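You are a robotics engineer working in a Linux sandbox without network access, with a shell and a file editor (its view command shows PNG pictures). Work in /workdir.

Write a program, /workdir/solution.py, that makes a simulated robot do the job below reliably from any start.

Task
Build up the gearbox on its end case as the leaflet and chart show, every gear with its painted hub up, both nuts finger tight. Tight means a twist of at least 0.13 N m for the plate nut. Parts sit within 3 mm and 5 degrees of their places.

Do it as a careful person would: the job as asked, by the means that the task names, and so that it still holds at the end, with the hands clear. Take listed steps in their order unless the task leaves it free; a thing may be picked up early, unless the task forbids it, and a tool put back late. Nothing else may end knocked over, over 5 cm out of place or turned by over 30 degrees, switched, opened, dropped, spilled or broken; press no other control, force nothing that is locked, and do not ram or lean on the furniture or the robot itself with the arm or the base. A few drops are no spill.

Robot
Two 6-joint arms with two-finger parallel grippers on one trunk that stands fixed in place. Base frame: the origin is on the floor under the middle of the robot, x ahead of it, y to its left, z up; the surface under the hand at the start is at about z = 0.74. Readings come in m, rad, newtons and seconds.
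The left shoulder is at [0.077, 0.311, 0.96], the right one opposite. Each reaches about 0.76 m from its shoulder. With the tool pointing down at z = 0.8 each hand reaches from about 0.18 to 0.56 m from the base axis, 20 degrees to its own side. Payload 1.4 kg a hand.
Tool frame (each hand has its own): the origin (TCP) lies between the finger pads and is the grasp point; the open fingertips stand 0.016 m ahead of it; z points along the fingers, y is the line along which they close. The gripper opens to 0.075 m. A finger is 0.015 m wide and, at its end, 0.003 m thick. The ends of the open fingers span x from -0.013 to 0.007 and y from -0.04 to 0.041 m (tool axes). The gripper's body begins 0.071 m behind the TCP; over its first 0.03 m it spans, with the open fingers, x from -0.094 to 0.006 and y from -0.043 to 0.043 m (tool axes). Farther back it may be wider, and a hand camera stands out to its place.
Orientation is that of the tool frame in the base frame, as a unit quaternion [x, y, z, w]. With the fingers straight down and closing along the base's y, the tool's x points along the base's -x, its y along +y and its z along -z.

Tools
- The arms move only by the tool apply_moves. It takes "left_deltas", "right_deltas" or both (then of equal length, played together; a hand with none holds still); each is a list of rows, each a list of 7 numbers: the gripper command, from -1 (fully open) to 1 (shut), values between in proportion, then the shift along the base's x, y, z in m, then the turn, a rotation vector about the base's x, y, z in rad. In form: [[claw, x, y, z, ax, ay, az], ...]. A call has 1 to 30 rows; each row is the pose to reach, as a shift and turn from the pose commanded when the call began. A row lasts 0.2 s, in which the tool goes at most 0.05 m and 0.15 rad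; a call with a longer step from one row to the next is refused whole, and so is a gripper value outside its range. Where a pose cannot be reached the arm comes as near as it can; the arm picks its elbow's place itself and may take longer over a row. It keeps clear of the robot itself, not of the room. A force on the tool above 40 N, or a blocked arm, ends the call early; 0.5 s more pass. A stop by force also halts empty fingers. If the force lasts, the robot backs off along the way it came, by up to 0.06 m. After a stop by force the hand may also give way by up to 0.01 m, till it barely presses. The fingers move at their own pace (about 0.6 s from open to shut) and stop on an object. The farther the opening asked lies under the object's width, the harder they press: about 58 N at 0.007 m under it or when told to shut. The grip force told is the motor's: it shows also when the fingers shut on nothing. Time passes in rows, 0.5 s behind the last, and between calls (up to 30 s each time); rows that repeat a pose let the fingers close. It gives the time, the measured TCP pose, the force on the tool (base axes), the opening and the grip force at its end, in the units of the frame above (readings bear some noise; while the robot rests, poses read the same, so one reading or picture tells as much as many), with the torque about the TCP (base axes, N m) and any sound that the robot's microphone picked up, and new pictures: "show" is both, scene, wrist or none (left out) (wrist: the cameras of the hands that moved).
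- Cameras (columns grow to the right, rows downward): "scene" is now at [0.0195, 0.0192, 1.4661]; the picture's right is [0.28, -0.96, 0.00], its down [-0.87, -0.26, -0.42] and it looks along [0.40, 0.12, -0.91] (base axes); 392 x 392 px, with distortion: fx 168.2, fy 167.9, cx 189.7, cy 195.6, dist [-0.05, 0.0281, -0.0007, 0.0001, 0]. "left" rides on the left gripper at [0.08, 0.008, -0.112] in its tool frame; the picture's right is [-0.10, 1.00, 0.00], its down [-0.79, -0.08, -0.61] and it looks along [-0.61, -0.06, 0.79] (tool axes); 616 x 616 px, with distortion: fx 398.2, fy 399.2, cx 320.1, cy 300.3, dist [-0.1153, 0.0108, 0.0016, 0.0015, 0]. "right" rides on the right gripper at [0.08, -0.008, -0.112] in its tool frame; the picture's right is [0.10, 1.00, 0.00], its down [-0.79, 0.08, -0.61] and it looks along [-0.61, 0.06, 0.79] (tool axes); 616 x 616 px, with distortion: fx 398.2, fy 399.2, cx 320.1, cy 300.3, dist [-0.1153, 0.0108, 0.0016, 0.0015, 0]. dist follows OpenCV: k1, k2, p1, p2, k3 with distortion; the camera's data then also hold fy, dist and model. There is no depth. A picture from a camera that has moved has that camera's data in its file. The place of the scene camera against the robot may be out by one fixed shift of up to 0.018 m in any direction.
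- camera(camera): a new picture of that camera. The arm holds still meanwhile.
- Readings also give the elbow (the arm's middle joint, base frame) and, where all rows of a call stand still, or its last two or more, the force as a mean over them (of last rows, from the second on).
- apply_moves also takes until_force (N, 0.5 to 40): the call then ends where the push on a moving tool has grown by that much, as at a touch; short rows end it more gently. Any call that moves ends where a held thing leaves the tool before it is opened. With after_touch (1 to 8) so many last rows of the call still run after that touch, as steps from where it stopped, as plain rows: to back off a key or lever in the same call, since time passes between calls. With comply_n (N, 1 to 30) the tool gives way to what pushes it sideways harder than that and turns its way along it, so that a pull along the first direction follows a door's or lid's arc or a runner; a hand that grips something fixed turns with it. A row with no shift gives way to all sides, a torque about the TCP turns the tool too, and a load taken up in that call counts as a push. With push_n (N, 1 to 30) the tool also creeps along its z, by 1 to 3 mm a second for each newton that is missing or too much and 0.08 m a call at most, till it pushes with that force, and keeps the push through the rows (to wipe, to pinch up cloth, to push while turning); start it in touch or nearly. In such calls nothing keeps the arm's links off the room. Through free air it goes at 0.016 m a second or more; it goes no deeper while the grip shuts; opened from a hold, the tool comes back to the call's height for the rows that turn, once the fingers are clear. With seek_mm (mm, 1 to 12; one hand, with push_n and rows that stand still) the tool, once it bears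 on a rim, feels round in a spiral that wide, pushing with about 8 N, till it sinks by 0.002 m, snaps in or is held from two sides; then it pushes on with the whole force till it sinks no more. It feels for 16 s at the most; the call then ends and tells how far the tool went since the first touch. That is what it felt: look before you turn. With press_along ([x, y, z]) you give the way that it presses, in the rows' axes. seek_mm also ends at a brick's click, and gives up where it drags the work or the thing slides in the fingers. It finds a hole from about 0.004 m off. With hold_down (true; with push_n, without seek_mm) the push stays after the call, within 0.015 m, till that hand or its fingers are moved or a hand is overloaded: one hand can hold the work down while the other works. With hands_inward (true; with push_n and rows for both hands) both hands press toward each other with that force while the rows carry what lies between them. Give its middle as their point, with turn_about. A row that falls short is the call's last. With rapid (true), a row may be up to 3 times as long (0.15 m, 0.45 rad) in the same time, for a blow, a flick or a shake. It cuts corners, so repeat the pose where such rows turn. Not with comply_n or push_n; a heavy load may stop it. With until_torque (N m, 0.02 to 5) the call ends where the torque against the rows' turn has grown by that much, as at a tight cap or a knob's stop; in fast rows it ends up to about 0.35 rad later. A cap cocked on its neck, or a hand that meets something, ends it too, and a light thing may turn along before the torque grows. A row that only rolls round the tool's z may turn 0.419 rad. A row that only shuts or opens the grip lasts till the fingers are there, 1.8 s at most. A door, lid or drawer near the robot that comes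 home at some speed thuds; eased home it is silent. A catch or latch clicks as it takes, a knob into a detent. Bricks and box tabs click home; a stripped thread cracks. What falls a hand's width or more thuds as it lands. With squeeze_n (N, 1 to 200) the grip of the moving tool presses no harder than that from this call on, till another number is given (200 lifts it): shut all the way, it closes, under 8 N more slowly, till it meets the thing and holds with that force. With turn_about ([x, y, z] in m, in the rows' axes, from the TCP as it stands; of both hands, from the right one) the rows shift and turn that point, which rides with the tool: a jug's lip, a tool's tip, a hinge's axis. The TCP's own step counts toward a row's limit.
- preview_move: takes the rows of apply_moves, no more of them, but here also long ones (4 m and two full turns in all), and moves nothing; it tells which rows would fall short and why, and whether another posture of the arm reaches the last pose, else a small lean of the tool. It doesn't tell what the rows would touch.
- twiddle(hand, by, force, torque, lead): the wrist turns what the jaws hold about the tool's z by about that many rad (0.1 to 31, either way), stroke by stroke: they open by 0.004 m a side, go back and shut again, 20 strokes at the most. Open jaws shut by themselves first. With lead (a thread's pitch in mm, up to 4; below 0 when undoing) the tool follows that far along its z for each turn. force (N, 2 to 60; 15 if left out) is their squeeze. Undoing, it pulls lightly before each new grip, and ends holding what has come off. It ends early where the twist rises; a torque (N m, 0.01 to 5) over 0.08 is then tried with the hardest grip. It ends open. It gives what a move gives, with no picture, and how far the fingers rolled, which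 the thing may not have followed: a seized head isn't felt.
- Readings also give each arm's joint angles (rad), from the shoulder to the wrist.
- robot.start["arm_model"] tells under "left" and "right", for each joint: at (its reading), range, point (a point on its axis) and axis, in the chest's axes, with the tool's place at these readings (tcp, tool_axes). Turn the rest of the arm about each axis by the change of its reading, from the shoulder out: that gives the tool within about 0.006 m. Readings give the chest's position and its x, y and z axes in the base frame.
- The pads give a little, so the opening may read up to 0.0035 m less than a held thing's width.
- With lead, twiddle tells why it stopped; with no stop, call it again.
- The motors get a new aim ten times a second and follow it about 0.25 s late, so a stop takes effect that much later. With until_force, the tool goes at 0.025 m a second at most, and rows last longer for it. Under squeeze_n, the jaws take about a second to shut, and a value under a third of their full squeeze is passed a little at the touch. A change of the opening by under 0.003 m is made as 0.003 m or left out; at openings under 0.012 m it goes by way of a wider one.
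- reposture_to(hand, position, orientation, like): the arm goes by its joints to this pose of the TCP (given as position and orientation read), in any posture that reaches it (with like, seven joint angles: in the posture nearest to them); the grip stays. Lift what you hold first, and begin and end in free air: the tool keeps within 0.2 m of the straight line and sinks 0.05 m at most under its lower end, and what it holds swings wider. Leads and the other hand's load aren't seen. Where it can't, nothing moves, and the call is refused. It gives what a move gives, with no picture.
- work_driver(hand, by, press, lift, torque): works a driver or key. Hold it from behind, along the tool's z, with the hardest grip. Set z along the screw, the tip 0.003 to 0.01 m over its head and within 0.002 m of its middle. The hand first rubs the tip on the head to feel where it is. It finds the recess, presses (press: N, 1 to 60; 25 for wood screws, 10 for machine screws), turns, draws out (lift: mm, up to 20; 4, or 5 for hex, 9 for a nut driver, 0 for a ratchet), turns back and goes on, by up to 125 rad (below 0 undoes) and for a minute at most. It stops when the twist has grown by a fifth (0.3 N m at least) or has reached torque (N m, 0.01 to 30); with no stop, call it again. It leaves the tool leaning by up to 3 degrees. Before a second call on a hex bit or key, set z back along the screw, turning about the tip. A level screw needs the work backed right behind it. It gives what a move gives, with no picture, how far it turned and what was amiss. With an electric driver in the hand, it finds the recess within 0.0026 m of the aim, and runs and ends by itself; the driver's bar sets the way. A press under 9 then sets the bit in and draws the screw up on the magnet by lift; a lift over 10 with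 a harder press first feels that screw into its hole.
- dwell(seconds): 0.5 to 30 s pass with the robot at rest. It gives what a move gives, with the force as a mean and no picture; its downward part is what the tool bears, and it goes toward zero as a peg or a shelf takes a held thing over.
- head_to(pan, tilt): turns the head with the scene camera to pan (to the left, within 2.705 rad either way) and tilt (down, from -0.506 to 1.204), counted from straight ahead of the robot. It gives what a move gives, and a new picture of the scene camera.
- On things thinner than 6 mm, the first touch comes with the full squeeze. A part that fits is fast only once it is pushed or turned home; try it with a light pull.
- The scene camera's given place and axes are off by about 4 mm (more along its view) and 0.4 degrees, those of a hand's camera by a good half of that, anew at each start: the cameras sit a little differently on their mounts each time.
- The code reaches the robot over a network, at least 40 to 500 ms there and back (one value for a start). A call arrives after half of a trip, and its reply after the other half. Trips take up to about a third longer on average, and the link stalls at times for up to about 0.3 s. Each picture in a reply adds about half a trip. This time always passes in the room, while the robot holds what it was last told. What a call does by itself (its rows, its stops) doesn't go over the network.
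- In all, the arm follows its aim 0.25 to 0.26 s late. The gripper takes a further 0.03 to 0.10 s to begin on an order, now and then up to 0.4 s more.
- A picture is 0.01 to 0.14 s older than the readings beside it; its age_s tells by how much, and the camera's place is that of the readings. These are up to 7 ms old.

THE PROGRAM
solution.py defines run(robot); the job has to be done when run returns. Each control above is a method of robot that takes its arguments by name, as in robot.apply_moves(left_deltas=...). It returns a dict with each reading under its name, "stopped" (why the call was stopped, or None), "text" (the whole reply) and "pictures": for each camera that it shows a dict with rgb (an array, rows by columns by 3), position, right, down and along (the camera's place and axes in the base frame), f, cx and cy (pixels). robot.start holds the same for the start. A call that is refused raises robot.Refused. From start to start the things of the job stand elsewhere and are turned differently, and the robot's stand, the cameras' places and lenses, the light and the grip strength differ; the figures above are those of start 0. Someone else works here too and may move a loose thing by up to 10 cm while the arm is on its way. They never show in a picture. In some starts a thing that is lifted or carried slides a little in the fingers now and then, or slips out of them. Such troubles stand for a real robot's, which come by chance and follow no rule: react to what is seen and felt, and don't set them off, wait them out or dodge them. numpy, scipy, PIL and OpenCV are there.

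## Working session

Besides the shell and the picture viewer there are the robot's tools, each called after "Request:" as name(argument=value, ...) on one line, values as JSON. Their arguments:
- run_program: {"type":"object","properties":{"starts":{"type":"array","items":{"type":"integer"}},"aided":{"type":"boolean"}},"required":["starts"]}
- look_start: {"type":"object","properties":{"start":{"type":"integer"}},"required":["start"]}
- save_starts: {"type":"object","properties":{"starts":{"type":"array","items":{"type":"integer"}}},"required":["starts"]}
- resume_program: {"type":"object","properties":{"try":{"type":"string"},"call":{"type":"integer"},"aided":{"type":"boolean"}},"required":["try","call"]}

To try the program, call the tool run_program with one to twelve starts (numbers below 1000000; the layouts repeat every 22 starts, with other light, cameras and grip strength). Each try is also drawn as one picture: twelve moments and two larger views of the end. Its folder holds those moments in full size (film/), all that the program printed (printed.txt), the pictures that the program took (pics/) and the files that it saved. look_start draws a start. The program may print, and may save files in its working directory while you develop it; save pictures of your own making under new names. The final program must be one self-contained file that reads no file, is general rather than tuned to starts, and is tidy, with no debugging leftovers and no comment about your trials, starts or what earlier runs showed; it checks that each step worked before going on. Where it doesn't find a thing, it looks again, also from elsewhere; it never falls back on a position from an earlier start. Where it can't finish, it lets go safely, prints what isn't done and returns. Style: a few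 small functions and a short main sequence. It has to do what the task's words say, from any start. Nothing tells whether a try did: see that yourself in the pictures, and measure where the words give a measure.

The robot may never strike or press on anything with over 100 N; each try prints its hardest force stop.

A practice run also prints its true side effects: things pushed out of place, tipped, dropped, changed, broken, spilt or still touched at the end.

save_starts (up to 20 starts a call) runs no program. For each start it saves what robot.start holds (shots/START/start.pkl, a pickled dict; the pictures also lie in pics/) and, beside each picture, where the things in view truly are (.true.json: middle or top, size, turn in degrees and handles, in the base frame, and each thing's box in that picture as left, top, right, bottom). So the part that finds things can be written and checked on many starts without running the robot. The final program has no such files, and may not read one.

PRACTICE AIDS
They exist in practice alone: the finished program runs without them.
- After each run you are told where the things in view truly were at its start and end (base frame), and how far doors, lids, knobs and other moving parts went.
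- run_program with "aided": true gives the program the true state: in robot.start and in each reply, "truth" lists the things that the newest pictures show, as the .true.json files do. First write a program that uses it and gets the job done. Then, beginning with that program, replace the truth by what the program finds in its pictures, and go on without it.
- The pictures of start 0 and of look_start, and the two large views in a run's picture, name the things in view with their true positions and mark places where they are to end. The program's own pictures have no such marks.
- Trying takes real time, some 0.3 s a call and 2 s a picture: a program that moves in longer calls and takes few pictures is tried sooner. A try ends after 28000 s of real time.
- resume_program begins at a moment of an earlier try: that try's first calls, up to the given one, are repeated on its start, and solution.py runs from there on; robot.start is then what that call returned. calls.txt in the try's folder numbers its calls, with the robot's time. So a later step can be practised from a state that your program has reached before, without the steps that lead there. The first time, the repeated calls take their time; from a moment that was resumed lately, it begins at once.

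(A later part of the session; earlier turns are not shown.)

```bash
cd /workdir && cat src/a_base.py src/b_model.py src/c_view.py
```

```text
"""Builds the gearbox on its end case, level by level, with two soft arms and their hand cameras."""
from collections import Counter, namedtuple
from contextlib import suppress
from dataclasses import dataclass, replace
from itertools import combinations, islice, product

import cv2
import numpy as np
from scipy.linalg import block_diag
from scipy.spatial.distance import cdist
from scipy.spatial.transform import Rotation

MM = 0.001
BENCH = 0.74
UP = np.array([0.0, 0.0, 1.0])


class Trouble(Exception):
    """A step went wrong, and may be tried anew."""


class Stuck(Exception):
    """The job cannot go on."""


# ---------------------------------------------------------------- geometry

def rot_x(a):
    c, s = np.cos(a), np.sin(a)
    return np.array([[1, 0, 0], [0, c, -s], [0, s, c]])


def rot_y(a):
    c, s = np.cos(a), np.sin(a)
    return np.array([[c, 0, s], [0, 1, 0], [-s, 0, c]])


def rot_z(a):
    c, s = np.cos(a), np.sin(a)
    return np.array([[c, -s, 0], [s, c, 0], [0, 0, 1]])


def turn(vector):
    return cv2.Rodrigues(np.array(vector, float))[0]


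def turn_between(R, R0):
    return Rotation.from_matrix(R @ R0.T).as_rotvec()


def shifted(pose, by):
    return pose[0] + by[:3], turn(by[3:]) @ pose[1]


def raised(pose, by):
    return pose[0] + UP * by, pose[1]


def difference(pose, pose0):
    return np.r_[pose[0] - pose0[0], turn_between(pose[1], pose0[1])]


def carried(pose, inner):
    """The pose `inner`, given in the frame of `pose`, in the frame that `pose` is given in."""
    return pose[0] + pose[1] @ inner[0], pose[1] @ inner[1]


def inverted(pose):
    return -pose[1].T @ pose[0], pose[1].T


def placed(pose, points):
    return points @ pose[1].T + pose[0]


def facing(yaw, lean):
    """Tool axes with the jaws level: fingers down, leaning by `lean` toward the heading `yaw`."""
    return rot_z(yaw) @ rot_y(np.pi - lean)


def spread(*axes):
    """All combinations of the given coordinates, one to a row."""
    return np.stack(np.meshgrid(*axes, indexing="ij"), -1).reshape(-1, len(axes))


def length(vectors):
    return np.linalg.norm(vectors, axis=-1)


def unit(vectors):
    return vectors / (length(vectors)[..., None] + 1e-12)


def jacobian(f, x, step=1e-5):
    y = f(x)
    return y, np.column_stack([(f(x + d) - y) / step for d in np.eye(len(x)) * step])


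# ---------------------------------------------------------------- the arm's linkage

Q_MIN = np.array([-2.55, -1.50, 0.42, -1.50, 0.25, -2.02])
Q_MAX = np.array([2.98, 2.02, 3.02, 1.50, 2.90, 2.02])
SHOULDER = np.array([0.06, 0.30, 0.96])
REACH_OUT, UPPER_ARM, FOREARM, WRIST = 0.02, 0.264, np.array([-0.06, 0, 0.245]), 0.074
HAND = np.array([0.044, 0, 0.1663])


def linkage(side, q):
    """Tool pose, and each joint's point and axis, at the joint angles q (side: 1 left, -1 right)."""
    R = rot_z(-side * q[0])
    points, axes = [SHOULDER * [1, side, 1]], [-side * UP]
    points.append(points[0] + R[:, 0] * REACH_OUT)
    for angle, link in zip(q[1:4], (UP * UPPER_ARM, FOREARM, UP * WRIST)):
        axes.append(R[:, 1])
        R = R @ rot_y(angle)
        points.append(points[-1] + R @ link)
    axes.append(-side * R[:, 0])
    R = R @ rot_x(-side * (q[4] - np.pi / 2)) @ rot_z(-side * q[5])
    return (points[-1] + R @ HAND, R), np.array(points + points[-1:]), np.array(axes + [-side * R[:, 2]])


def forward(side, q):
    return linkage(side, q)[0]


def slack(q):
    """How far the joints are from the nearest end of their ranges."""
    return np.minimum(q - Q_MIN, Q_MAX - q).min()


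def inverse(side, pose):
    """Joint angles for a tool pose; beyond the arm's length, those of the stretched arm."""
    w = pose[0] - pose[1] @ HAND - SHOULDER * [1, side, 1]
    swing = np.arctan2(w[1], w[0])
    M = rot_z(-swing) @ pose[1]
    dip, bend = np.arctan2(M[0, 2], M[2, 2]) % (2 * np.pi), np.arcsin(np.clip(-M[1, 2], -1, 1))
    N = (rot_y(dip) @ rot_x(bend)).T @ M
    r, h = np.hypot(w[0], w[1]) - REACH_OUT - WRIST * np.sin(dip), w[2] - WRIST * np.cos(dip)
    fore = np.linalg.norm(FOREARM)
    cosine = np.clip((r * r + h * h - UPPER_ARM ** 2 - fore ** 2) / (2 * UPPER_ARM * fore), -1, 0.99)
    fold = np.arccos(cosine)
    lift = np.arctan2(r, h) - np.arctan2(fore * np.sin(fold), UPPER_ARM + fore * cosine)
    elbow = fold - np.arctan2(FOREARM[0], FOREARM[2])
    return np.array([-side * swing, lift, elbow, dip - lift - elbow, np.pi / 2 - side * bend,
                     -side * np.arctan2(N[1, 0], N[0, 0])])


def twists(points, axes, at):
    """Shift of the point `at` and turn, per radian about each axis."""
    return np.r_[np.cross(axes, at - points).T, axes.T]


class Model:
    """Where an arm's tool and camera truly are for given joint readings; learnt from the pictures."""

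    ZERO, SAG, PLAY, BASE, PALM = (slice(a, a + 6) for a in range(0, 30, 6))
    DOUBT = np.r_[25, 10, 10, 50, 50, 50, 0.1, 1, 1, 6, 6, 0.1, 3, 1, 1, 2, 3, 2,
                  4, 4, 4, 12, 20, 0.1, 1, 1, 1, 4, 4, 4] * MM
    SCATTER = np.array([1.2, 0.7, 0.7, 1.5, 1.5, 1.8]) * MM

    def __init__(self, side, mount):
        self.side, self.mount, self.shoulder = side, mount, SHOULDER * [1, side, 1]
        self.values = np.zeros(30)
        self.doubt()

    def doubt(self):
        self.mean, self.weight, self.leftovers = np.zeros(30), np.diag(self.DOUBT ** -2.0), np.zeros((0, 12))

    def ends(self):
        """How the arm's foot and its palm sit, against the drawing."""
        foot = carried(shifted((self.shoulder, np.eye(3)), self.values[self.BASE]), (-self.shoulder, np.eye(3)))
        return foot, shifted((np.zeros(3), np.eye(3)), self.values[self.PALM])

    def torques(self, q, load):
        tool, points, axes = linkage(self.side, q)
        masses = np.array([0, 1.4, 1.0, 0.4, 0.4, 0.7, load])
        centres = np.array([points[0], points[1:3].mean(0), points[2:4].mean(0), points[3], points[4],
                            points[4] + 0.07 * tool[1][:, 2], tool[0]])
        moments = [masses[j:] @ (centres[j:] - points[j]) for j in range(6)]
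        return (axes * np.cross(moments, -9.8 * UP)).sum(1)

    def leftover(self, q):
        """What the model left unexplained in the latest pictures taken near this posture."""
        seen, extras = self.leftovers[:, :6], self.leftovers[:, 6:]
        near = 0.8 * np.exp(-np.sum((q - seen) ** 2, 1) / 0.25)
        return near * np.cumprod(1 - near) / (1 - near) @ extras

    def bend(self, q, play, load):
        v = self.values
        return v[self.ZERO] + v[self.SAG] * self.torques(q, load) + v[self.PLAY] * play

    def tool(self, q, play=0, load=0):
        foot, palm = self.ends()
        return carried(carried(foot, forward(self.side, q + self.bend(q, play, load) + self.leftover(q))), palm)

    def readings_for(self, pose, load=0):
        """The joint readings at which the tool truly has this pose."""
        foot, palm = self.ends()
        true = inverse(self.side, carried(carried(inverted(foot), pose), inverted(palm)))
        q = true - self.values[self.ZERO]
        return true - self.bend(q, 0, load) - self.leftover(q)

    def camera(self, q, play, load, extra):
        """The camera's pose, and how it moves with each of the model's values."""
        foot, palm = self.ends()
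        tool, points, axes = linkage(self.side, q + self.bend(q, play, load) + extra)
        tool, shifts = carried(carried(foot, tool), palm), np.eye(6)[:, :3]
        pose = carried(tool, self.mount)
        joints = twists(placed(foot, points), axes @ foot[1].T, pose[0])
        rigid = [np.c_[shifts @ R, twists(pivot, R.T, pose[0])] for pivot, R in ((self.shoulder, np.eye(3)), tool)]
        return pose, np.hstack([joints, joints * self.torques(q, load), joints * play] + rigid)


# ---------------------------------------------------------------- pictures

FINGER = np.array([[7, 0, 16], [7, 3, 16], [-4, 0, 16], [-4, 3, 16], [7, 0, -50], [7, 24, -50],
                   [-45, 0, -18], [-70, 0, -28], [-94, 0, -45], [-94, 22, -50]]) * MM
FINGERTIP = np.array([[5.1, 0.5, 15.7], [5.1, 2.8, 15.7], [-4.4, 0.3, 15.7], [6.6, 10, -15], [-30, 2, -5]]) * MM
FULL_OPENING, PALM_ROW = 0.075, 415
BENCH_TINT = np.array([1.0, 0.84, 0.53], np.float32)


def fingers(points, opening):
    """Points of one finger (across, outward, along) on both fingers, in the tool's frame."""
    return [(points + [0, opening / 2, 0]) * [1, way, 1] for way in (-1, 1)]


class View:
    """A hand camera's picture with the camera's pose."""

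    def __init__(self, picture, model, q, play, load, opening):
        self.rgb, self.model, self.state = picture["rgb"], model, (q, play, load)
        self.focal, self.centre = np.array([picture["f"], picture["fy"]]), np.array([picture["cx"], picture["cy"]])
        self.lens, self.extra = np.array(picture["dist"], float), model.leftover(q)
        self.update()
        self.clear = np.ones(self.rgb.shape[:2], np.uint8)
        for finger in fingers(FINGER, opening + (6 * MM if load else 0)):
            self.hide(placed(self.tool(), finger))
        self.clear[PALM_ROW:] = 0
        self.clear = cv2.erode(self.clear, np.ones((7, 7)), borderValue=0)
        self.white = self.find_white()

    def find_white(self):
        """How bright each channel is, judged by the bench top; red and green may be burnt out on most of it."""
        pixels = spread(np.arange(0, self.rgb.shape[1], 4), np.arange(0, PALM_ROW, 4))
        x, y, _ = self.on_bench(self.rays(pixels)).T
        rgb = self.rgb[pixels[:, 1], pixels[:, 0]][(abs(x - 0.5) < 0.25) & (abs(y - 0.17) < 0.52)] + 1.0
        red, green, blue = rgb.T
        wood = rgb[(abs(green / red - 0.88) < 0.15) & (abs(blue / green - 0.64) < 0.12) & (red > 110)]
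        if len(wood) < 120:
            return np.full(3, 215.0)
        dimmest = wood[wood[:, 0] <= max(250, np.percentile(wood[:, 0], 3))]
        return np.median(dimmest / dimmest[:, 2:], 0) * np.median(wood[:, 2]) / BENCH_TINT

    def update(self):
        self.pose, self.slopes = self.model.camera(*self.state, self.extra)

    def tool(self):
        return carried(self.pose, inverted(self.model.mount))

    def project(self, points):
        inner = (points - self.pose[0]) @ self.pose[1]
        x, y = np.clip(inner[:, :2] / np.maximum(inner[:, 2:], 1e-4), -1.3, 1.3).T
        (k1, k2, p1, p2), r2 = self.lens[:4], x * x + y * y
        scale = 1 + r2 * (k1 + k2 * r2) + 2 * p1 * y + 2 * p2 * x
        return np.c_[x * scale + p2 * r2, y * scale + p1 * r2] * self.focal + self.centre

    def rays(self, pixels):
        """Lines of sight in the camera's frame."""
        flat = ((pixels - self.centre) / self.focal).reshape(-1, 1, 2)
        flat = cv2.undistortPointsIter(flat, np.eye(3), self.lens, None, None, (3, 30, 1e-8))
        return np.c_[flat[:, 0], np.ones(len(flat))]

    def on_bench(self, rays):
        way = rays @ self.pose[1].T
        return self.pose[0] + way * (self.pose[0][2] - BENCH) / np.maximum(-way[:, 2:], 1e-3)

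    def sample(self, image, pixels):
        pixels = pixels.astype(np.float32)
        return cv2.remap(image, pixels[..., 0], pixels[..., 1], cv2.INTER_LINEAR)

    def hide(self, points):
        """Marks what lies behind a convex thing as not seen."""
        if ((points - self.pose[0]) @ self.pose[1][:, 2] > 0.02).all():
            cv2.fillConvexPoly(self.clear, cv2.convexHull(self.project(points).astype(np.int32)), 0)

    def sees(self, points):
        return self.sample(self.clear, self.project(points)[None])[0] > 0

    def colours(self):
        """The picture in even light; what is burnt out but not white is taken to be the bench top."""
        colours = cv2.transform(np.float32(self.rgb), np.diag(1 / self.white))
        burnt = (self.rgb[..., 0] > 250) & (self.rgb[..., 2] < 220)
        wood = colours[burnt, 2:] * BENCH_TINT / BENCH_TINT[2]
        colours[burnt] = np.maximum(colours[burnt], wood * (self.rgb[burnt] > 250))
        return colours

    def contrasts(self, paint):
        """The picture in which to look for edges: those of paint show best without light and shade."""
        colours = cv2.transform(np.float32(self.rgb), np.diag(1 / self.white))
        return colours - colours.mean(2, keepdims=True) if paint else np.sqrt(colours)

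    def footprint(self):
        """Corners of the box round the part of the bench that is seen well."""
        eye, last = self.pose[0], self.rgb.shape[1] - 1
        reach = self.on_bench(self.rays(spread(np.linspace(0, last, 9), np.linspace(0, PALM_ROW, 5))))[:, :2] - eye[:2]
        reach *= np.minimum(1, 2.1 * (eye[2] - BENCH) / length(reach))[:, None]
        return eye[:2] + reach.min(0), eye[:2] + reach.max(0)

    def from_above(self, corner, shape, cell, height=0.0):
        """The pixel under each cell of a level grid (rows along x, columns along y), worked out for every fourth."""
        x, y = (corner[k] + cell * np.arange(-2.5, shape[k] + 6, 4) for k in (0, 1))
        pixels = self.project(spread(x, y, [BENCH + height])).reshape(len(x), len(y), 2).astype(np.float32)
        return cv2.resize(pixels, None, fx=4, fy=4)[4:4 + shape[0], 4:4 + shape[1]]


def fingertip_shift(views):
    """How far the open fingertips lie from where the camera's given place puts them, in the tool's axes."""
    view, half = views[0], 16
    dark = -np.percentile([v.rgb.mean(2) for v in views], 70, axis=0).astype(np.float32)
    tips, found = [], []
    for finger in fingers(FINGERTIP, FULL_OPENING):
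        outline = view.project(placed(view.tool(), finger))
        drawn = np.zeros(np.array(dark.shape) * 4, np.float32)
        cv2.fillConvexPoly(drawn, cv2.convexHull(np.rint(outline * 4 + 1.5).astype(np.int32)), 1)
        drawn = cv2.GaussianBlur(cv2.resize(drawn, dark.shape[::-1], interpolation=cv2.INTER_AREA), (0, 0), 1.0)
        x, y = outline[0].astype(int)
        scores = cv2.matchTemplate(dark[y - 2 * half:y + 2 * half, x - 2 * half:x + 2 * half],
                                   drawn[y - half:y + half, x - half:x + half], cv2.TM_CCOEFF_NORMED)
        tips.append(finger[0])
        found.append(outline[0] + peak(scores)[0][::-1] - half)
    seen, slopes = jacobian(lambda d: view.project(placed(view.tool(), tips + d)).ravel(), np.zeros(3))
    return np.linalg.lstsq(slopes, np.ravel(found) - seen, rcond=None)[0]


def woodiness(colours):
    """From 0 to 1: how much a colour is like the bench top's, in light or shade."""
    r, g, b = cv2.split(np.log(colours / BENCH_TINT + 0.02))
    return np.exp(-sum(np.square(off * off) for off in ((r - g) / 0.16, (g - b - 0.02) / 0.22, (g + 0.1) / 0.55)))


# ---------------------------------------------------------------- the map of the bench top's grain

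class Grain:
    """The fine pattern of the bench top as one view shows it, on a level grid."""

    def __init__(self, view, cell):
        low, high = view.footprint()
        self.view, self.cell, self.first = view, cell, np.floor(low / cell).astype(int)
        pixels = view.from_above(self.first * cell, ((high - low) / cell).astype(int) + 2, cell)
        colours = view.sample(cv2.GaussianBlur(view.colours(), (0, 0), 0.7), pixels)
        bare = ((woodiness(colours) > 0.3) & (view.sample(view.clear, pixels) > 0)).astype(np.uint8)
        bare = cv2.morphologyEx(bare, cv2.MORPH_CLOSE, disc(2 * MM / cell))
        self.bare = cv2.erode(bare, disc(8 * MM / cell), borderValue=0)
        grey = np.log((colours[..., 1] + colours[..., 2]) / 2 + 0.02) * self.bare
        fine, coarse = (cv2.GaussianBlur(grey, (0, 0), s) / (cv2.GaussianBlur(np.float32(self.bare), (0, 0), s) + 1e-4)
                        for s in (1.0, 6.0))
        pattern = (fine - coarse) * self.bare
        self.image = pattern / (0.02 + cv2.GaussianBlur(pattern * pattern, (0, 0), 4.0) / 0.02)

    def window(self, image, first, size):
        """A square of the grid, with zeros where it lies outside this view's part."""
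        row, column = first - self.first
        shift = np.float32([[1, 0, -column], [0, 1, -row]])
        return cv2.warpAffine(image, shift, (size, size), flags=cv2.INTER_NEAREST)

    def rays(self, cells):
        return placed(inverted(self.view.pose), np.c_[cells * self.cell, np.full(len(cells), BENCH)])

    def match(self, other, within, size=40):
        """The places that both views show, as a list of none or one link."""
        reach, pairs = int(within / self.cell) + 1, []
        low = np.maximum(self.first, other.first - reach)
        high = np.minimum(self.first + self.bare.shape, other.first + other.bare.shape + reach) - size
        for first in spread(*(np.arange(a, b, size * 2 // 3) for a, b in zip(low, high))):
            if self.window(self.bare, first, size).mean() < 0.5 or other.window(other.bare, first, size).mean() < 0.4:
                continue
            scores = cv2.matchTemplate(other.window(other.image, first - reach, size + 2 * reach),
                                       self.window(self.image, first, size), cv2.TM_CCORR_NORMED)
            at, score = peak(scores)
            if score > 0.45 and 0 < at.min() and at.max() < 2 * reach:
                pairs.append([first + (size - 1) / 2, first + (size - 1) / 2 + at - reach])
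        if len(pairs) < 6:
            return []
        here, there = np.array(pairs).transpose(1, 0, 2)
        good = cv2.estimateAffine2D(here.copy(), there.copy(), ransacReprojThreshold=1.0 + reach / 20)[1].ravel() > 0
        return [(self.view, self.rays(here[good]), other.view, other.rays(there[good]))] if good.sum() >= 6 else []


def disc(radius):
    return cv2.getStructuringElement(cv2.MORPH_ELLIPSE, (2 * int(round(radius)) + 1,) * 2)


def peak(scores):
    """Row and column of the highest score, between cells, and that score."""
    at = np.array(np.unravel_index(np.argmax(scores), scores.shape))
    top, fine = scores[tuple(at)], at.astype(float)
    for axis, step in enumerate(np.eye(2, dtype=int)):
        if 0 < at[axis] < scores.shape[axis] - 1:
            before, after = scores[tuple(at - step)], scores[tuple(at + step)]
            fine[axis] += (before - after) / (2 * (before - 2 * top + after) - 1e-9)
    return fine, top


def bench_spots(view, rays):
    """Where rays meet the bench, how that moves with the camera's shift and turn, and how far off it is."""
    spots = view.on_bench(rays)
    way = spots - view.pose[0]
    shift = np.eye(3)[:2] - way[:, :2, None] / way[:, 2, None, None] * UP
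    return spots[:, :2], np.concatenate([shift, np.cross(way[:, None], shift)], 2), length(way)


def adjust(views, links, rounds, slack):
    """Fits the views' poses and their arms' models so that linked landmarks meet; other views stay put."""
    models = list({id(v.model): v.model for v in views}.values())
    owns = {id(m): np.arange(30) + 30 * k for k, m in enumerate(models)}
    owns.update({id(v): np.arange(6) + 30 * len(models) + 6 * k for k, v in enumerate(views)})
    prior = block_diag(*[m.weight for m in models], *[np.diag(Model.SCATTER ** -2.0)] * len(views))
    x = np.concatenate([m.values for m in models] + [v.extra for v in views])
    mean = np.concatenate([m.mean for m in models] + [np.zeros(6)] * len(views))
    for k in range(rounds):
        H, g = prior.copy(), prior @ (x - mean)
        for a, rays_a, b, rays_b in links:
            (spots_a, slopes_a, far_a), (spots_b, slopes_b, far_b) = bench_spots(a, rays_a), bench_spots(b, rays_b)
            miss, sigma = spots_a - spots_b, np.hypot(far_a, far_b) / 500 + 0.3 * MM
            weight = 1 / np.hypot(sigma, length(miss) / max(1.0, slack * 0.5 ** k))
            D = np.concatenate([slopes_a, -slopes_b], 2)
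            # Misses count in proportion to the cameras' height, or the whole map would shrink.
            D[:, :, [2, 8]] -= miss[:, :, None] / (a.pose[0][2] + b.pose[0][2] - 2 * BENCH)
            D = (D * weight[:, None, None]).reshape(-1, 12)
            chain = np.zeros((12, len(x)))
            for view, rows in ((a, chain[:6]), (b, chain[6:])):
                if id(view) in owns:
                    rows[:, owns[id(view.model)]], rows[:, owns[id(view)]] = view.slopes, view.slopes[:, :6]
            H += chain.T @ (D.T @ D) @ chain
            g += chain.T @ (D.T @ (miss * weight[:, None]).ravel())
        x = x - np.linalg.solve(H, g)
        for model in models:
            model.values = x[owns[id(model)]]
        for view in views:
            view.extra = x[owns[id(view)]]
            view.update()
    doubt = np.linalg.inv(H)
    for model in models:
        model.mean, model.weight = model.values, np.linalg.inv(doubt[np.ix_(owns[id(model)], owns[id(model)])])
    for view in views:
        view.model.leftovers = np.vstack([np.r_[view.state[0], view.extra], view.model.leftovers])


def calibrate(views):
    """Learns both arms' true poses from views that overlap; gives the views' grain, to be the map."""
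    models = list({id(v.model): v.model for v in views}.values())
    for model in models:
        model.mount = model.mount[0] - fingertip_shift([v for v in views if v.model is model]), model.mount[1]
    for cell, within in ((2.0, 60), (1.6, 12), (1.2, 4)):
        for view in views:
            view.update()
        pairs = combinations([Grain(view, cell * MM) for view in views], 2)
        links = [link for a, b in pairs for link in a.match(b, within * MM)]
        for model in models:
            model.doubt()
        adjust(views, links, 10, within)
    return [Grain(view, cell * MM) for view in views]


def locate(view, grains):
    """Refines a new view's pose, and with it the arm's model, against the map."""
    grain, size = Grain(view, grains[0].cell), 400
    first = grain.first + np.array(grain.bare.shape) // 2 - size // 2
    own = grain.window(grain.bare, first, size)
    best = sorted(grains, key=lambda g: np.count_nonzero(g.window(g.bare, first, size) & own))[-5:]
    adjust([view], [link for other in best for link in grain.match(other, 6 * MM)], 6, 6)
```

```bash
cd /workdir && cat src/d_find.py src/g_bench.py
```

```text
# ---------------------------------------------------------------- finding things

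def band(inner, outer):
    return lambda x, y: (inner ** 2 <= x * x + y * y) & (x * x + y * y <= outer ** 2)


def frame(inner, outer):
    return lambda x, y: ~((abs(x) < inner[0]) & (abs(y) < inner[1])) & (abs(x) < outer[0]) & (abs(y) < outer[1])


def twin(shape, apart):
    return lambda x, y: shape(x, abs(y) - apart)


@dataclass(frozen=True, eq=False)
class Kind:
    """A kind of part: it is held by its neck, above its floor. Its looks are (height, colour class, area) in mm.
    A part that has fallen over is a kind of its own, in whose frame the `proper` kind has the pose `lie`."""
    name: str
    radius: float
    height: float
    neck: float
    floor: float
    mass: float
    looks: tuple
    proper: object = None
    lie: tuple = (np.zeros(3), np.eye(3))


def gear(paint, teeth):
    neck, floor, face = (15, 10, (10, "grey", band(17, teeth - 2))) if teeth > 20 else (teeth, 0, (5, "grey", band(14, 18)))
    return Kind(paint + " gear", (teeth + 1) * MM, 20 * MM, neck * MM, floor * MM, teeth ** 2 * 2.9e-4,
                ((20, paint, band(12.4, 14.8)), (20, "dark", band(0, 8)), (5, "wood", band(teeth + 7, teeth + 13)), face))


WHITE, YELLOW, GREEN, BLUE, ORANGE, RED = (gear(paint, teeth) for paint, teeth in (
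    ("white", 18), ("yellow", 23), ("green", 27), ("blue", 31), ("orange", 35), ("red", 40)))
PAINTED = YELLOW, GREEN, BLUE, ORANGE, RED
SLEEVE = Kind("sleeve", 14 * MM, 10 * MM, 14 * MM, 0, 0.02,
              ((10, "dark", band(10.8, 13.2)), (5, "wood", band(19, 25))))
HUB = Kind("brass hub", 28 * MM, 10 * MM, 28 * MM, 0, 0.15,
           ((10, "grey", band(12.5, 18.5)), (10, "brass", band(21.5, 26.5)), (5, "wood", band(34, 40))))
BEARING = Kind("bearing", 21 * MM, 12 * MM, 21 * MM, 0, 0.08,
               ((12.5, "pink", band(14.5, 18)), (12.5, "grey", band(10.8, 12)), (5, "wood", band(27, 33))))
NUT = Kind("nut", 11 * MM, 13 * MM, 8.5 * MM, 4.5 * MM, 0.02,
           ((12.5, "dark", band(0, 3.5)), (12.5, "brass", band(6.3, 8.3)), (12.5, "lit", band(6.3, 8.3)),
            (5, "wood", band(14, 18)), (5, "wood", band(16, 22))))
PLATE = Kind("plate", 112 * MM, 10 * MM, 7.5 * MM, 0, 0.25,
             ((10, "grey", frame((22, 54), (27, 106))), (10, "grey", twin(band(23, 27), 29)),
              (5, "ground", twin(band(0, 14), 29)), (5, "wood", frame((34, 114), (42, 122)))))
CASE = Kind("case", 150 * MM, 163 * MM, 0, 0, 0,
            ((5, "dark", frame((62, 118), (76, 126))), (5, "wood", frame((84, 134), (94, 144))),
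             (20, "grey", frame((0, 0), (35, 90)))))


def upset(kind, **changes):
    return replace(kind, name="upset " + kind.name, proper=kind, **{"lie": (UP * kind.height, rot_y(np.pi)), **changes})


def upset_gear(kind):
    """A gear on its hub is taken by its teeth."""
    rim = kind.radius / MM
    return upset(kind, neck=(rim - 1) * MM, floor=8 * MM,
                 looks=((20, "steel", band(11.5, 16)), (20, "steel", band(11.5, rim - 3)), (20, "dark", band(0, 8)),
                        (15, "ground", band(rim + 5, rim + 11))))


def lump(size):
    """The looks of a small thing that may lie on any face."""
    return ((size, "odd", band(0, 0.7 * size)), (size, "lit", band(0.4 * size, 0.8 * size)),
            (5, "ground", band(1.6 * size, 2 * size)), (5, "ground", band(1.8 * size, 2.4 * size)))


def lying(kind, size, foot, R, **changes):
    return replace(kind, name="lying " + kind.name, height=2 * kind.radius, looks=lump(size), proper=kind,
                   lie=(np.array(foot) * MM, R), **changes)


# The stubby parts may also come to rest on their sides; they are righted by a quarter turn at a time.
LYING = {NUT: lying(NUT, 10, (-7, 0, 11.5), rot_y(1.825) @ rot_z(np.pi / 2), neck=9.5 * MM, floor=3 * MM),
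         WHITE: lying(WHITE, 16, (-6, 0, 19), rot_y(1.78), floor=11 * MM)}
UPSET = {NUT: upset(NUT, neck=11 * MM), **{kind: upset_gear(kind) for kind in (WHITE, *PAINTED) if 2 * kind.radius < FULL_OPENING}}


def tumbles(kind, step):
    """The ways in which a stubby part may have fallen, as kinds and headings that many degrees apart."""
    return [(UPSET[kind], 0), *product([LYING[kind]], np.radians(np.arange(0, 360, step)))]


def ramp(values, low, high):
    return np.clip((values - low) / (high - low), 0, 1)


def colour_class(colours, name):
    """From 0 to 1: how well each colour fits the class of that name."""
    wood = woodiness(colours)
    hue, saturation, value = cv2.split(cv2.cvtColor(colours, cv2.COLOR_RGB2HSV))

    def tinted(middle, width, least):
        near = ramp(abs((hue - middle + 180) % 360 - 180), width * 1.4, width * 0.8)
        return near * ramp(saturation, least - 0.1, least + 0.05) * ramp(value, 0.15, 0.3)

    if name in PAINTS:
        return tinted(*PAINTS[name])
    pale = ramp(saturation, 0.36, 0.22)
    if name == "brass":
        golden = tinted(50, 16, 0.15) * ramp(value, 0.3, 0.45) * (1 - 0.8 * wood)
        return np.maximum(golden, pale * ramp(value, 0.8, 1.0))
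    dark = ramp(value, 0.55, 0.35)
    return {"wood": wood, "odd": 1 - wood, "ground": np.maximum(wood, 0.8 * dark), "dark": dark, "lit": 1 - dark,
            "white": pale * ramp(value, 0.45, 0.65), "steel": pale * ramp(value, 0.25, 0.4),
            "grey": np.maximum(pale, ramp(value, 0.4, 0.25))}[name]


PAINTS = {"red": (0, 12, 0.45), "pink": (0, 22, 0.25), "orange": (24, 10, 0.35), "yellow": (54, 10, 0.35),
          "green": (135, 35, 0.3), "blue": (220, 30, 0.3)}


class Plan:
    """The colour classes on the bench as seen from above, fused over views."""

    def __init__(self, views, low, high, cell):
        self.views, self.low, self.cell, self.open = views, np.array(low), cell, 1.0
        self.shape, self.layers = tuple(((high - self.low) / cell).astype(int)), {}

    def sights(self, height):
        """Each view with the part of the grid that it covers, the pixels there and how well they are seen."""
        for view in self.views:
            first, last = (np.clip(((c - self.low) / self.cell).astype(int), 0, self.shape) for c in view.footprint())
            if (last > first + 1).all():
                corner, eye = self.low + first * self.cell, view.pose[0] - UP * BENCH
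                pixels = view.from_above(corner, last - first, self.cell, height * MM)
                x, y = (np.float32(corner[k] - eye[k] + self.cell * np.arange(last[k] - first[k])) for k in (0, 1))
                near = 1 / (x[:, None] ** 2 + y ** 2 + np.float32(eye[2] ** 2))
                weight = view.sample(view.clear, pixels) * near * near * near * np.float32(0.1 * eye[2] ** 4)
                yield view, np.s_[first[0]:last[0], first[1]:last[1]], pixels, weight

    def layer(self, height, name):
        """A colour class at that height, and how well each cell is seen."""
        if (height, name) not in self.layers:
            total, seen = np.zeros((2, *self.shape), np.float32)
            for view, part, pixels, weight in self.sights(height):
                total[part] += view.sample(colour_class(view.colours()[:PALM_ROW], name), pixels) * weight
                seen[part] += weight
            self.layers[height, name] = np.uint8([255 * total / (seen + 1e-9), 255 * np.minimum(seen / 0.02, 1)])
        return self.layers[height, name] / np.float32(255)

    def scores(self, kind, yaw=0.0):
        """From 0 to 1 for each cell: how much it looks like the middle of such a thing."""
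        reach = int((kind.radius + 16 * MM) / self.cell)
        steps = np.arange(-reach, reach + 1) * self.cell / MM
        x, y = (spread(steps, steps) @ rot_z(yaw)[:2, :2]).T
        score = 1.0
        for height, name, area in kind.looks:
            kernel = area(x, y).reshape(len(steps), -1).astype(np.float32)
            share, seen = self.layer(height, name)
            fits, seen = (cv2.filter2D(image * self.open, -1, kernel / kernel.sum()) for image in (share * seen, seen))
            score = score * np.clip(fits / np.maximum(seen, 0.4 if name == "wood" else 0.7), 0, 1)
        return score

    def cells(self, points):
        """Column and row of these places."""
        return np.rint((np.asarray(points)[..., :2] - self.low) / self.cell).astype(np.int32)[..., ::-1]

    def places(self, mask):
        return self.low + np.argwhere(mask) * self.cell

    def bare(self):
        """Where the bench top is seen to be bare."""
        wood, seen = self.layer(5, "wood")
        return (wood * seen > 0.8).astype(np.uint8)

    def bench(self):
        """The outline of the largest stretch of bench top, as corners."""
        _, labels, stats, _ = cv2.connectedComponentsWithStats(cv2.morphologyEx(self.bare(), cv2.MORPH_OPEN, disc(0.01 / self.cell)))
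        return cv2.convexHull(self.places(labels == 1 + stats[1:, -1].argmax()).astype(np.float32))[:, 0]

    def within(self, outline, taken=()):
        """From now on only what lies inside an outline counts, and off the discs (x, y, radius) that are taken."""
        self.open = cv2.fillConvexPoly(np.zeros(self.shape, np.float32), self.cells(outline), 1)
        for x, y, radius in taken:
            cv2.circle(self.open, self.cells((x, y)).tolist(), round(radius / self.cell), 0, -1)
        return self

    def find(self, kind, count=1, yaws=(0.0,), doubtful=()):
        """The best places for such things, as (score, position, yaw); doubtful places count less."""
        all_scores = np.array([self.scores(kind, yaw) for yaw in yaws])
        scores, found = all_scores.max(0) * cv2.erode(self.open, disc(min(0.6 * kind.radius, 12 * MM) / self.cell)), []
        for place in doubtful:
            scores *= cv2.circle(np.ones_like(scores), self.cells(place).tolist(), int(12 * MM / self.cell), 0.65, -1)
        for _ in range(count):
            at, score = peak(scores)
            row, column = np.rint(at).astype(int)
            found.append((score, self.low + at * self.cell, yaws[all_scores[:, row, column].argmax()]))
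            cv2.circle(scores, (int(column), int(row)), int(1.5 * kind.radius / self.cell), 0, -1)
        return found


# ---------------------------------------------------------------- measuring by edges

def arc(x, y, z, radius, middle=0.0, half=np.pi, count=28):
    """Points on a level circle, each with the edge's direction there."""
    a = middle + half * (2 * (np.arange(count) + 0.5) / count - 1)
    return np.c_[x + radius * np.cos(a), y + radius * np.sin(a), z + 0 * a, -np.sin(a), np.cos(a), 0 * a]


def segment(a, b, count):
    a, b = np.array(a), np.array(b)
    return np.c_[a + (b - a) * ((np.arange(count) + 0.5) / count)[:, None], np.tile(unit(b - a), (count, 1))]


def bearing_of(vector):
    return np.arctan2(vector[1], vector[0])


def flanks(x, y, low, high, radius, eye, count):
    """The two upright edges of a cylinder, as seen from `eye`."""
    way = eye[:2] - (x, y)
    angles = bearing_of(way) + np.arccos(min(1, radius / length(way))) * np.array([-1, 1])
    feet = np.c_[x + radius * np.cos(angles), y + radius * np.sin(angles)]
    return np.vstack([segment([*foot, low], [*foot, high], count) for foot in feet])


def rectangle(half_x, half_y, z, count):
    corners = np.array([[-1, -1, 1], [1, -1, 1], [1, 1, 1], [-1, 1, 1]]) * [half_x, half_y, z]
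    return np.vstack([segment(a, b, count) for a, b in zip(corners, np.roll(corners, -1, 0))])


def block_outline(half_x, half_y, height, eye):
    """The outline of a flat block: its foot on the sides that face the eye, its top on the others."""
    edges = rectangle(half_x, half_y, height, 20)
    edges[np.cross(eye - edges[:, :3], edges[:, 3:])[:, 2] > 0, 2] = 0
    return edges


def trace(view, image, points, directions, reach):
    """The strongest edge near each point: its pixel, its normal, and whether there is one."""
    pixels = view.project(points)
    along = unit(view.project(points + directions * 1e-4) - pixels)
    normals, steps = along[:, ::-1] * [-1, 1], np.arange(-reach - 1, reach + 1.1, 0.5)
    profile = sum(view.sample(image, (pixels + k * along)[:, None] + normals[:, None] * steps[:, None]) for k in (-1, 0, 1))
    slope, steps = length(profile[:, 2:] - profile[:, :-2]) / 3, steps[1:-1]
    crests = np.where(slope[:, 1:-1] >= np.maximum(slope[:, :-2], slope[:, 2:]), slope[:, 1:-1], 0)
    best = (crests * np.exp(-0.8 * (steps[1:-1] / reach) ** 2)).argmax(1) + 1
    before, top, after = (slope[np.arange(len(best)), best + k] for k in (-1, 0, 1))
    offset = steps[best] + np.clip((before - after) / (2 * (before - 2 * top + after) - 1e-9), -1, 1) / 2
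    return pixels + normals * offset[:, None], normals, view.sees(points) & (crests.max(1) > 0.025)


def fit_edges(views, outline, pose, doubt, reaches, paint=False):
    """Shifts and turns a thing, within `doubt`, till its outline lies on edges; gives its pose and the share that does."""
    x, doubt = np.zeros(6), np.array(doubt) + 1e-6
    for reach in reaches:
        now, found = shifted(pose, x), []
        for view in views:
            edges = outline(placed(inverted(now), view.pose[0]))
            pixels, normals, good = trace(view, view.contrasts(paint), placed(now, edges[:, :3]), edges[:, 3:] @ now[1].T, reach)
            found.append((view, edges[good, :3], pixels[good], normals[good]))

        def misses(by):
            moved = shifted(pose, by)
            return np.concatenate([((v.project(placed(moved, p)) - at) * n).sum(1) for v, p, at, n in found])

        for _ in range(4):
            miss, slopes = jacobian(misses, x)
            weight = 1 / (1 + (miss / (reach / 4)) ** 2)
            x -= np.linalg.solve((slopes.T * weight) @ slopes + np.diag(doubt ** -2.0),
                                 slopes.T @ (weight * miss) + x / doubt ** 2)
    now = shifted(pose, x)
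    shown = sum(v.sees(placed(now, outline(placed(inverted(now), v.pose[0]))[:, :3])).sum() for v in views)
    return now, (abs(misses(x)) < 0.8).sum() / max(shown, 12)


def standing(position, yaw=0.0, height=0.0):
    return np.r_[position[:2], BENCH + height], rot_z(yaw)


Post = namedtuple("Post", "x y radius foot top")


def post(*sizes):
    return Post(*np.array(sizes) * MM)


SHORT, LEFT, RIGHT = post(-35.5, 49.5, 9.9, 30, 54), post(0, 29, 9.9, 30, 157), post(0, -29, 9.9, 30, 157)
PILLARS = [post(0, y, 11, 20, 143) for y in (92, -92)]
STUDS = [post(0, y, 4.9, 153, 163) for y in (92, -92)]
MIDDLE = post(0, 0, 0, 143, 163)


def case_outline(eye, covered=0.0, capped=False):
    """The case's edges; the long shafts are hidden up to the height `covered`, the pillars' tops if it is capped."""
    edges, cap = [block_outline(78 * MM, 128 * MM, 8 * MM, eye)], np.eye(6)[2] * MIDDLE.foot
    for x, y, radius, foot, top in (LEFT, RIGHT):
        edges += [arc(x, y, top, 7.85 * MM), flanks(x, y, np.clip(covered, 70 * MM, top - 4 * MM), top - 3 * MM, radius, eye, 12)]
    edges += [arc(x, y, top, 4 * MM, count=14) for x, y, _, _, top in STUDS]
    if capped:
        edges += [part_outline(PLATE, eye - cap[:3]) + cap]
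< truncated lines 299-331 >
...p.where(z < 10, 17.5, 14.9)))


def part_outline(kind, eye):
    """A part's edges in its own frame: the origin under its middle, z up."""
    near = bearing_of(eye)

    def ring(z, radius, side=0, half=np.pi, y=0):
        return arc(0, y * MM, z * MM, radius * MM, near + side * np.pi, half, int(9 * half))

    if kind.proper in LYING:
        edges = (fallen_nut_outline if kind.proper is NUT else fallen_gear_outline)(placed(inverted(kind.lie), eye))
        return np.c_[placed(kind.lie, edges[:, :3]), edges[:, 3:] @ kind.lie[1].T]
    if kind.proper:
        return np.vstack([ring(20, 10.7, 0, 1.5), ring(19.4, 10.3, 1, 1.5)])
    if kind is PLATE:
        holes = [ring(10, radius, y=y) for y, radius in ((29, 21.35), (-29, 21.35), (92, 5.15), (-92, 5.15))]
        return np.vstack([block_outline(28 * MM, 108 * MM, kind.height, eye)] + holes)
    if kind is NUT:
        corners, sides = hexagon()
        sides += [segment(c * [1, 1, 0.3], c * [1, 1, 0.85], 5) for c in corners if np.cos(bearing_of(c) - near) > -0.45]
        return np.vstack(sides + [ring(13, 5), ring(0, 11, 0, 1)] + [ring(1.3, 11.55, side, 0.9) for side in (0.45, -0.45)])
    steep = eye[2] - kind.height > 0.1 * length(eye)
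    if kind is SLEEVE:
        wall, edges = (1, 9, 13.9), [ring(10, 13.1, 1, 1.2), ring(0.1, 13.8, 0, 1.3), ring(10, 11.2, 0, 0.7)]
        edges += [ring(0.8, 10.2, 1, 0.7)] if eye[2] > 0.55 * length(eye) else []
    elif kind is HUB:
        wall, edges = (0, 10, 28), [ring(10, 28, 1, 1.5), ring(0, 27.8, 0, 1), ring(10, 11.2), ring(10, 20), ring(10, 27.9, 0, 1.5)]
    elif kind is BEARING:
        wall, edges = (1, 11, 21), [ring(12, 20, 1, 1.1), ring(0.65, 21, 0, 1.2), ring(12, 13.25), ring(12, 17.9), ring(11, 10.2, 1, 1.2)]
    else:
        bore = [ring(20, 10.5, 0, 1.2), ring(19.2, 10.25, 1, 1.5)] if kind is WHITE else [ring(20, 12.1)]
        wall, edges = (12.5, 19.5, 15.2), [ring(20, 15.1, 1, 1.4), ring(11.4, 15.2, 0, 1.3)] + bore
    return np.vstack(edges[:None if steep else 2] + [flanks(0, 0, *np.array(wall) * MM, eye, 6)])


def likeliest(view, outline, pose, moves, paint):
    """The one of these shifts and turns of a thing that puts its outline on the most edges."""
    edges = outline(placed(inverted(pose), view.pose[0]))
    points, ways = edges[:, :3] @ pose[1].T, edges[:, 3:] @ pose[1].T
    along = unit(view.project(pose[0] + points + ways * 1e-4) - view.project(pose[0] + points))
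    moved = points @ Rotation.from_rotvec(moves[:, 3:]).as_matrix().transpose(0, 2, 1) + (pose[0] + moves[:, :3])[:, None]
    pixels = view.project(moved.reshape(-1, 3)).reshape(len(moves), -1, 2)
    image = cv2.GaussianBlur(view.contrasts(paint), (0, 0), 0.8) / 8
    across, down = (view.sample(cv2.Sobel(image, -1, *way) * view.clear[..., None], pixels) for way in ((1, 0), (0, 1)))
    slope = length(down * along[:, :1] - across * along[:, 1:])
    return shifted(pose, moves[np.tanh(slope / 0.025).mean(1).argmax()])


def measure(view, outline, pose, moves, doubt, paint=False):
    """Where a thing lies in a close picture, at or near this pose, and the share of its outline that was found."""
    stayed = fit_edges([view], outline, pose, doubt, (4, 3, 2), paint)
    moved = fit_edges([view], outline, likeliest(view, outline, pose, moves, paint), np.array(doubt) * 2, (3, 2, 2), paint)
    return moved if moved[1] > max(stayed[1] + 0.1, 0.48) else stayed


def sketch(view, gear):
    """The white gear at a pose, roughly painted as the view would show it: how grey, how white and how blue."""
    teeth, hub = (0, 10, 17, (1, 0.2, 0.4)), (10, 20, 15.2, (1, 1, 0.9))
    far, near, face = (teeth, hub, 20) if placed(inverted(gear), view.pose[0])[2] > 10 * MM else (hub, teeth, 0)
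    image = np.tile(np.float32([0, 0, 0.5]), (*view.clear.shape, 1))
    mirror = [(0, 0, 16, (1, 0.5, 0.55))] if gear[1][2, 2] < -0.9 else []
    for low, high, radius, shade in (far, near, *mirror, (face, face, 10.5, (1, 0, 0.3))):
        rims = view.project(placed(gear, np.vstack([arc(0, 0, z * MM, radius * MM)[:, :3] for z in (low, high)])))
        cv2.fillConvexPoly(image, cv2.convexHull(np.rint(rims).astype(np.int32)), shade)
    return image


def white_gear_lies(view, position):
    """For each way in which the white gear may lie near a place: how well that fits a close picture, its kind and pose."""
    colours = np.where(view.clear[..., None], view.colours(), BENCH_TINT)
    grey = cv2.morphologyEx(colour_class(colours, "grey"), cv2.MORPH_CLOSE, disc(6))
    picture = np.float32(np.dstack([grey, colour_class(colours, "white"), colours[..., 2]]))
    for kind, yaw in [(WHITE, 0), *tumbles(WHITE, 10)]:
        middle = position + UP * kind.height / 2
        pixel, half = view.project(middle[None])[0], int(25 * MM * view.focal[0] / length(middle - view.pose[0]))
        images = (picture, 4 * half), (sketch(view, carried((position, rot_z(yaw)), kind.lie)), 2 * half)
        at, score = peak(cv2.matchTemplate(*(cv2.getRectSubPix(image, (size, size), pixel.tolist()) for image, size in images),
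                                           cv2.TM_CCOEFF_NORMED))
        way = view.pose[1] @ view.rays(pixel + at[::-1] - half)[0]
        yield score, kind, (position - middle + view.pose[0] + way * (middle - view.pose[0])[2] / way[2], rot_z(yaw))
# ---------------------------------------------------------------- what lies where

STOCK = {PLATE: 1, WHITE: 1, YELLOW: 2, GREEN: 2, BLUE: 2, ORANGE: 1, RED: 1, BEARING: 2, HUB: 2, SLEEVE: 4, NUT: 2}
AREA = (0.12, -0.55), (0.9, 0.9)
REACH = cv2.convexHull(np.float32(np.vstack([arc(SHOULDER[0], y, 0, 0.76)[:, :2] for y in (SHOULDER[1], -SHOULDER[1])])))[:, 0]
# The robot's own trunk and the feet of its arms, with room to spare, as cylinders: x, y, radius, top over the bench.
TRUNK = [(0.13, y, 0.05, 0.14) for y in np.linspace(-0.41, 0.41, 28)] + [(0.06, y, 0.09, 0.27) for y in (0.3, -0.3)]
# Looks over the bench: x, y, z of the tool, heading and lean in degrees. The last one is the arm's resting place.
LOOKS = {"left": [(0.42, 0.54, 1.0, 15, 20), (0.36, 0.50, 0.98, 60, 5), (0.40, 0.40, 0.98, -45, 20), (0.44, 0.30, 1.0, 0, 22),
                  (0.44, 0.12, 1.0, -25, 20), (0.36, 0.24, 0.98, -90, 8), (0.25, 0.20, 1.0, -5, 0), RESTS[1]],
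         "right": [(0.43, -0.34, 1.0, -5, 20), (0.34, -0.28, 0.98, -55, 5), (0.40, -0.22, 0.98, 55, 20), (0.45, -0.12, 1.0, 0, 22),
                   (0.42, 0.02, 1.0, 25, 20), (0.35, -0.08, 0.98, 100, 8), (0.25, -0.06, 1.0, 10, 0), RESTS[-1]]}


def look_pose(x, y, z, heading, lean):
    return np.array([x, y, z]), facing(np.radians(heading), np.radians(lean))


@dataclass(eq=False)
class Part:
    """A part with its pose: in the base frame, or in the tool's while it is held. It is `down` once a close look
    has shown how it fell over."""
    kind: Kind
    pose: tuple
    down: bool = False

    def sort(self):
        """Its kind, whichever way up it is."""
        return self.kind.proper or self.kind

    def cylinders(self):
        x, y, z = self.pose[0] - UP * BENCH
        if self.kind is PLATE:
            spots = placed(self.pose, spread([-18 * MM, 0, 18 * MM], np.linspace(-98, 98, 15) * MM, [0]))
            return [(x, y, 12 * MM, z + PLATE.height) for x, y, _ in spots]
        return [(x, y, self.kind.radius, z + 10 * MM), (x, y, min(self.kind.neck, 15 * MM), z + self.kind.height)]

    def squared(self, yaw):
        """The nearest heading at which the jaws meet its flats, if it has any."""
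        step = {**dict.fromkeys([PLATE, *LYING.values()], np.pi), NUT: np.pi / 3}.get(self.kind)
        return yaw + (bearing_of(self.pose[1][:, 0]) - yaw + step / 2) % step - step / 2 if step else yaw

    def hull(self):
        """Points round the part, in its own frame."""
        if self.kind is PLATE:
            return np.vstack([rectangle(28 * MM, 108 * MM, z, 12)[:, :3] for z in (0, PLATE.height)])
        rings = (0, self.kind.radius), (10 * MM, self.kind.radius), (self.kind.height, self.kind.neck)
        return np.vstack([arc(0, 0, z, radius, count=16)[:, :3] for z, radius in rings])

    def measure(self, view, pose, moves, doubt):
        return measure(view, lambda eye: part_outline(self.kind, eye), pose, moves, doubt, self.kind in PAINTED)

    def balls(self, tool):
        points = placed(carried(tool, self.pose), self.hull())
        return np.c_[points, np.zeros(len(points))]


class Bench:
    """The map of the bench, the case, the loose parts and whatever else stands in the way."""

    def __init__(self, views):
        self.grains = calibrate(views)
        plan = Plan(views, *AREA, 3 * MM)
        self.outline = cv2.intersectConvexConvex(plan.bench(), REACH)[1][:, 0]
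        score, position, yaw = plan.within(self.outline).find(CASE, 1, np.radians(np.arange(-14, 15, 2)))[0]
        if score < 0.25:
            raise Trouble("the end case is not in sight")
        self.case = fit_edges(views, case_outline, standing(position, yaw), [0.01, 0.01, 0, 0, 0, 0.05], (8, 5, 3, 2))[0]
        self.parts, self.built, self.nuts, self.duds, self.walls = [], [], [], [], []
        for view in views:
            self.hide_case(view)
        self.search(views, 0.2)
        self.walls = self.find_walls(plan)

    def at(self, post, height=0.0):
        """The place on a post's axis at that height over the bench."""
        return placed(self.case, np.r_[post[:2], height])

    def hide_case(self, view):
        for post in (LEFT, RIGHT, *PILLARS, *STUDS):
            view.hide(placed(self.case, np.vstack([arc(*post[:2], z, post[2] + 2 * MM)[:, :3] for z in post[3:]])))
        for part in self.built:
            view.hide(placed(part.pose, np.vstack([part.hull() + off for off in spread(*[(-3 * MM, 3 * MM)] * 3)])))

    def taken(self, margin=0.0):
        """Discs (x, y, radius) over the loose parts, the case and what lies behind the walls."""
        behind = [(x + back, y, radius) for x, y, radius, _ in self.walls for back in (-0.01, 0.03, 0.07, 0.11)]
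        cylinders = [c for part in self.parts for c in part.cylinders()] + self.case_cylinders() + behind
        return [(x, y, radius + margin) for x, y, radius, *_ in cylinders]

    def missing(self):
        """How many parts of each kind are unaccounted for."""
        return Counter(STOCK) - Counter(part.sort() for part in self.parts + self.built)

    def crowded(self, part, but=None):
        """Whether another loose part is known to lie at this one's place."""
        return any(length(other.pose[0] - part.pose[0]) < 18 * MM for other in self.parts if other is not but)

    def forget(self, *parts):
        """Gives up parts that are not where they seemed to be."""
        self.parts = [part for part in self.parts if part not in parts]
        self.duds += parts

    def search(self, views, least, fallen=False):
        """Adds the missing parts that these views show."""
        coarse, fine = Plan(views, *AREA, 3 * MM), Plan(views, *AREA, 1.25 * MM)
        for kind, count in self.missing().items():
            plan, yaws = (coarse, np.radians(np.arange(-90, 90, 3))) if kind is PLATE else (fine, (0.0,))
            plan.within(self.outline, self.taken())
            duds = [part.pose[0] for part in self.duds if part.sort() is kind]
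            lies = [(kind, 1)] + [(ways[kind], 0.7) for ways in (UPSET, LYING) if fallen and kind in ways]
            finds = [(score * trust, Part(lie, standing(*place)))
                     for lie, trust in lies for score, *place in plan.find(lie, count, yaws, duds)]
            for score, part in sorted(finds, key=lambda find: -find[0]):
                note('   found', part.kind.name, '%.2f' % score, part.pose[0] * 1e3)
                if score > least and self.missing()[kind] and not self.crowded(part):
                    self.parts.append(Part(kind, part.pose) if kind in LYING else part)

    def find_walls(self, plan):
        """Whatever stands at the back of the bench, as a row of cylinders on the first cells that hide its top."""
        wood, seen = plan.layer(5, "wood")
        hidden = ((wood < 0.3) & (seen > 0.5)).astype(np.uint8)
        for x, y, radius in self.taken(15 * MM):
            cv2.circle(hidden, plan.cells((x, y)).tolist(), int(radius / plan.cell), 0, -1)
        hidden = cv2.morphologyEx(hidden, cv2.MORPH_OPEN, disc(4))
        hidden[:plan.cells(self.case[0])[1] + 30] = 0
        feet = [plan.low + plan.cell * np.array([hidden[:, k].argmax(), k]) for k in range(0, plan.shape[1], 5) if hidden[:, k].any()]
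        return [(x + 0.02 + back, y, 0.02, top) for x, y in feet for back, top in ((0, 0.05), (0.008, 0.12), (0.02, 0.27))]

    def case_cylinders(self):
        rim = [(x, y, 9 * MM, 13 * MM) for x, y in rectangle(70 * MM, 120 * MM, 0, 16)[:, :2]]
        body = [(x, y, 40 * MM, 21 * MM) for x, y in spread([-0.02, 0.02], np.linspace(-0.075, 0.075, 5))]
        posts = [(x, y, radius, top) for x, y, radius, _, top in (SHORT, LEFT, RIGHT, *PILLARS, *STUDS)]
        return [(*self.at(np.array(c))[:2], *c[2:]) for c in rim + body + posts]

    def obstacles(self, but=None):
        parts = [c for part in self.parts + self.built if part is not but for c in part.cylinders()]
        return np.array(TRUNK + self.walls + self.case_cylinders() + parts)

    def free_places(self, kind):
        """Poses on the bench that leave room round such a part."""
        obstacles, spots = self.obstacles(), spread(np.arange(0.2, 0.6, 0.025), np.arange(-0.4, 0.6, 0.025))
        for spot, yaw in product(spots, np.radians(np.arange(0, 180, 22.5)) if kind is PLATE else [0.0]):
            own = np.array(Part(kind, standing(spot, yaw)).cylinders())
            room = cdist(own[:, :2], obstacles[:, :2]) - obstacles[:, 2] - own[:, 2:3]
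            if room.min() > 20 * MM and all(cv2.pointPolygonTest(self.outline, c[:2], True) > c[2] + 0.03 for c in own):
                yield standing(spot, yaw)

    def seat(self, post):
        """The height at which the next part on a post comes to rest."""
        below = [part for part in self.built if length((part.pose[0] - self.at(post))[:2]) < 5 * MM]
        return post.foot + sum(part.kind.height for part in below)

    def add(self, kind, post):
        self.built.append(Part(kind, (self.at(post, self.seat(post)), self.case[1])))


def survey(arms):
    """Each hand looks over its side of the bench and comes to rest; if the case does not show, again from elsewhere."""
    for arm in arms:
        arm.rise_to(1.02)
        arm.reposture(arm.aim_for(look_pose(*LOOKS[arm.hand][-1])))
    for higher in (0, 0.03, -0.02):
        with suppress(Trouble):
            views = []
            for arm in arms:
                for look in LOOKS[arm.hand]:
                    aims = arm.between(arm.aim, arm.aim_for(raised(look_pose(*look), higher)))
                    arm.play(aims + aims[-1:] * 2, look=True)
                    views.append(arm.view)
            return Bench(views)
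    raise Stuck("the end case was not found")
```

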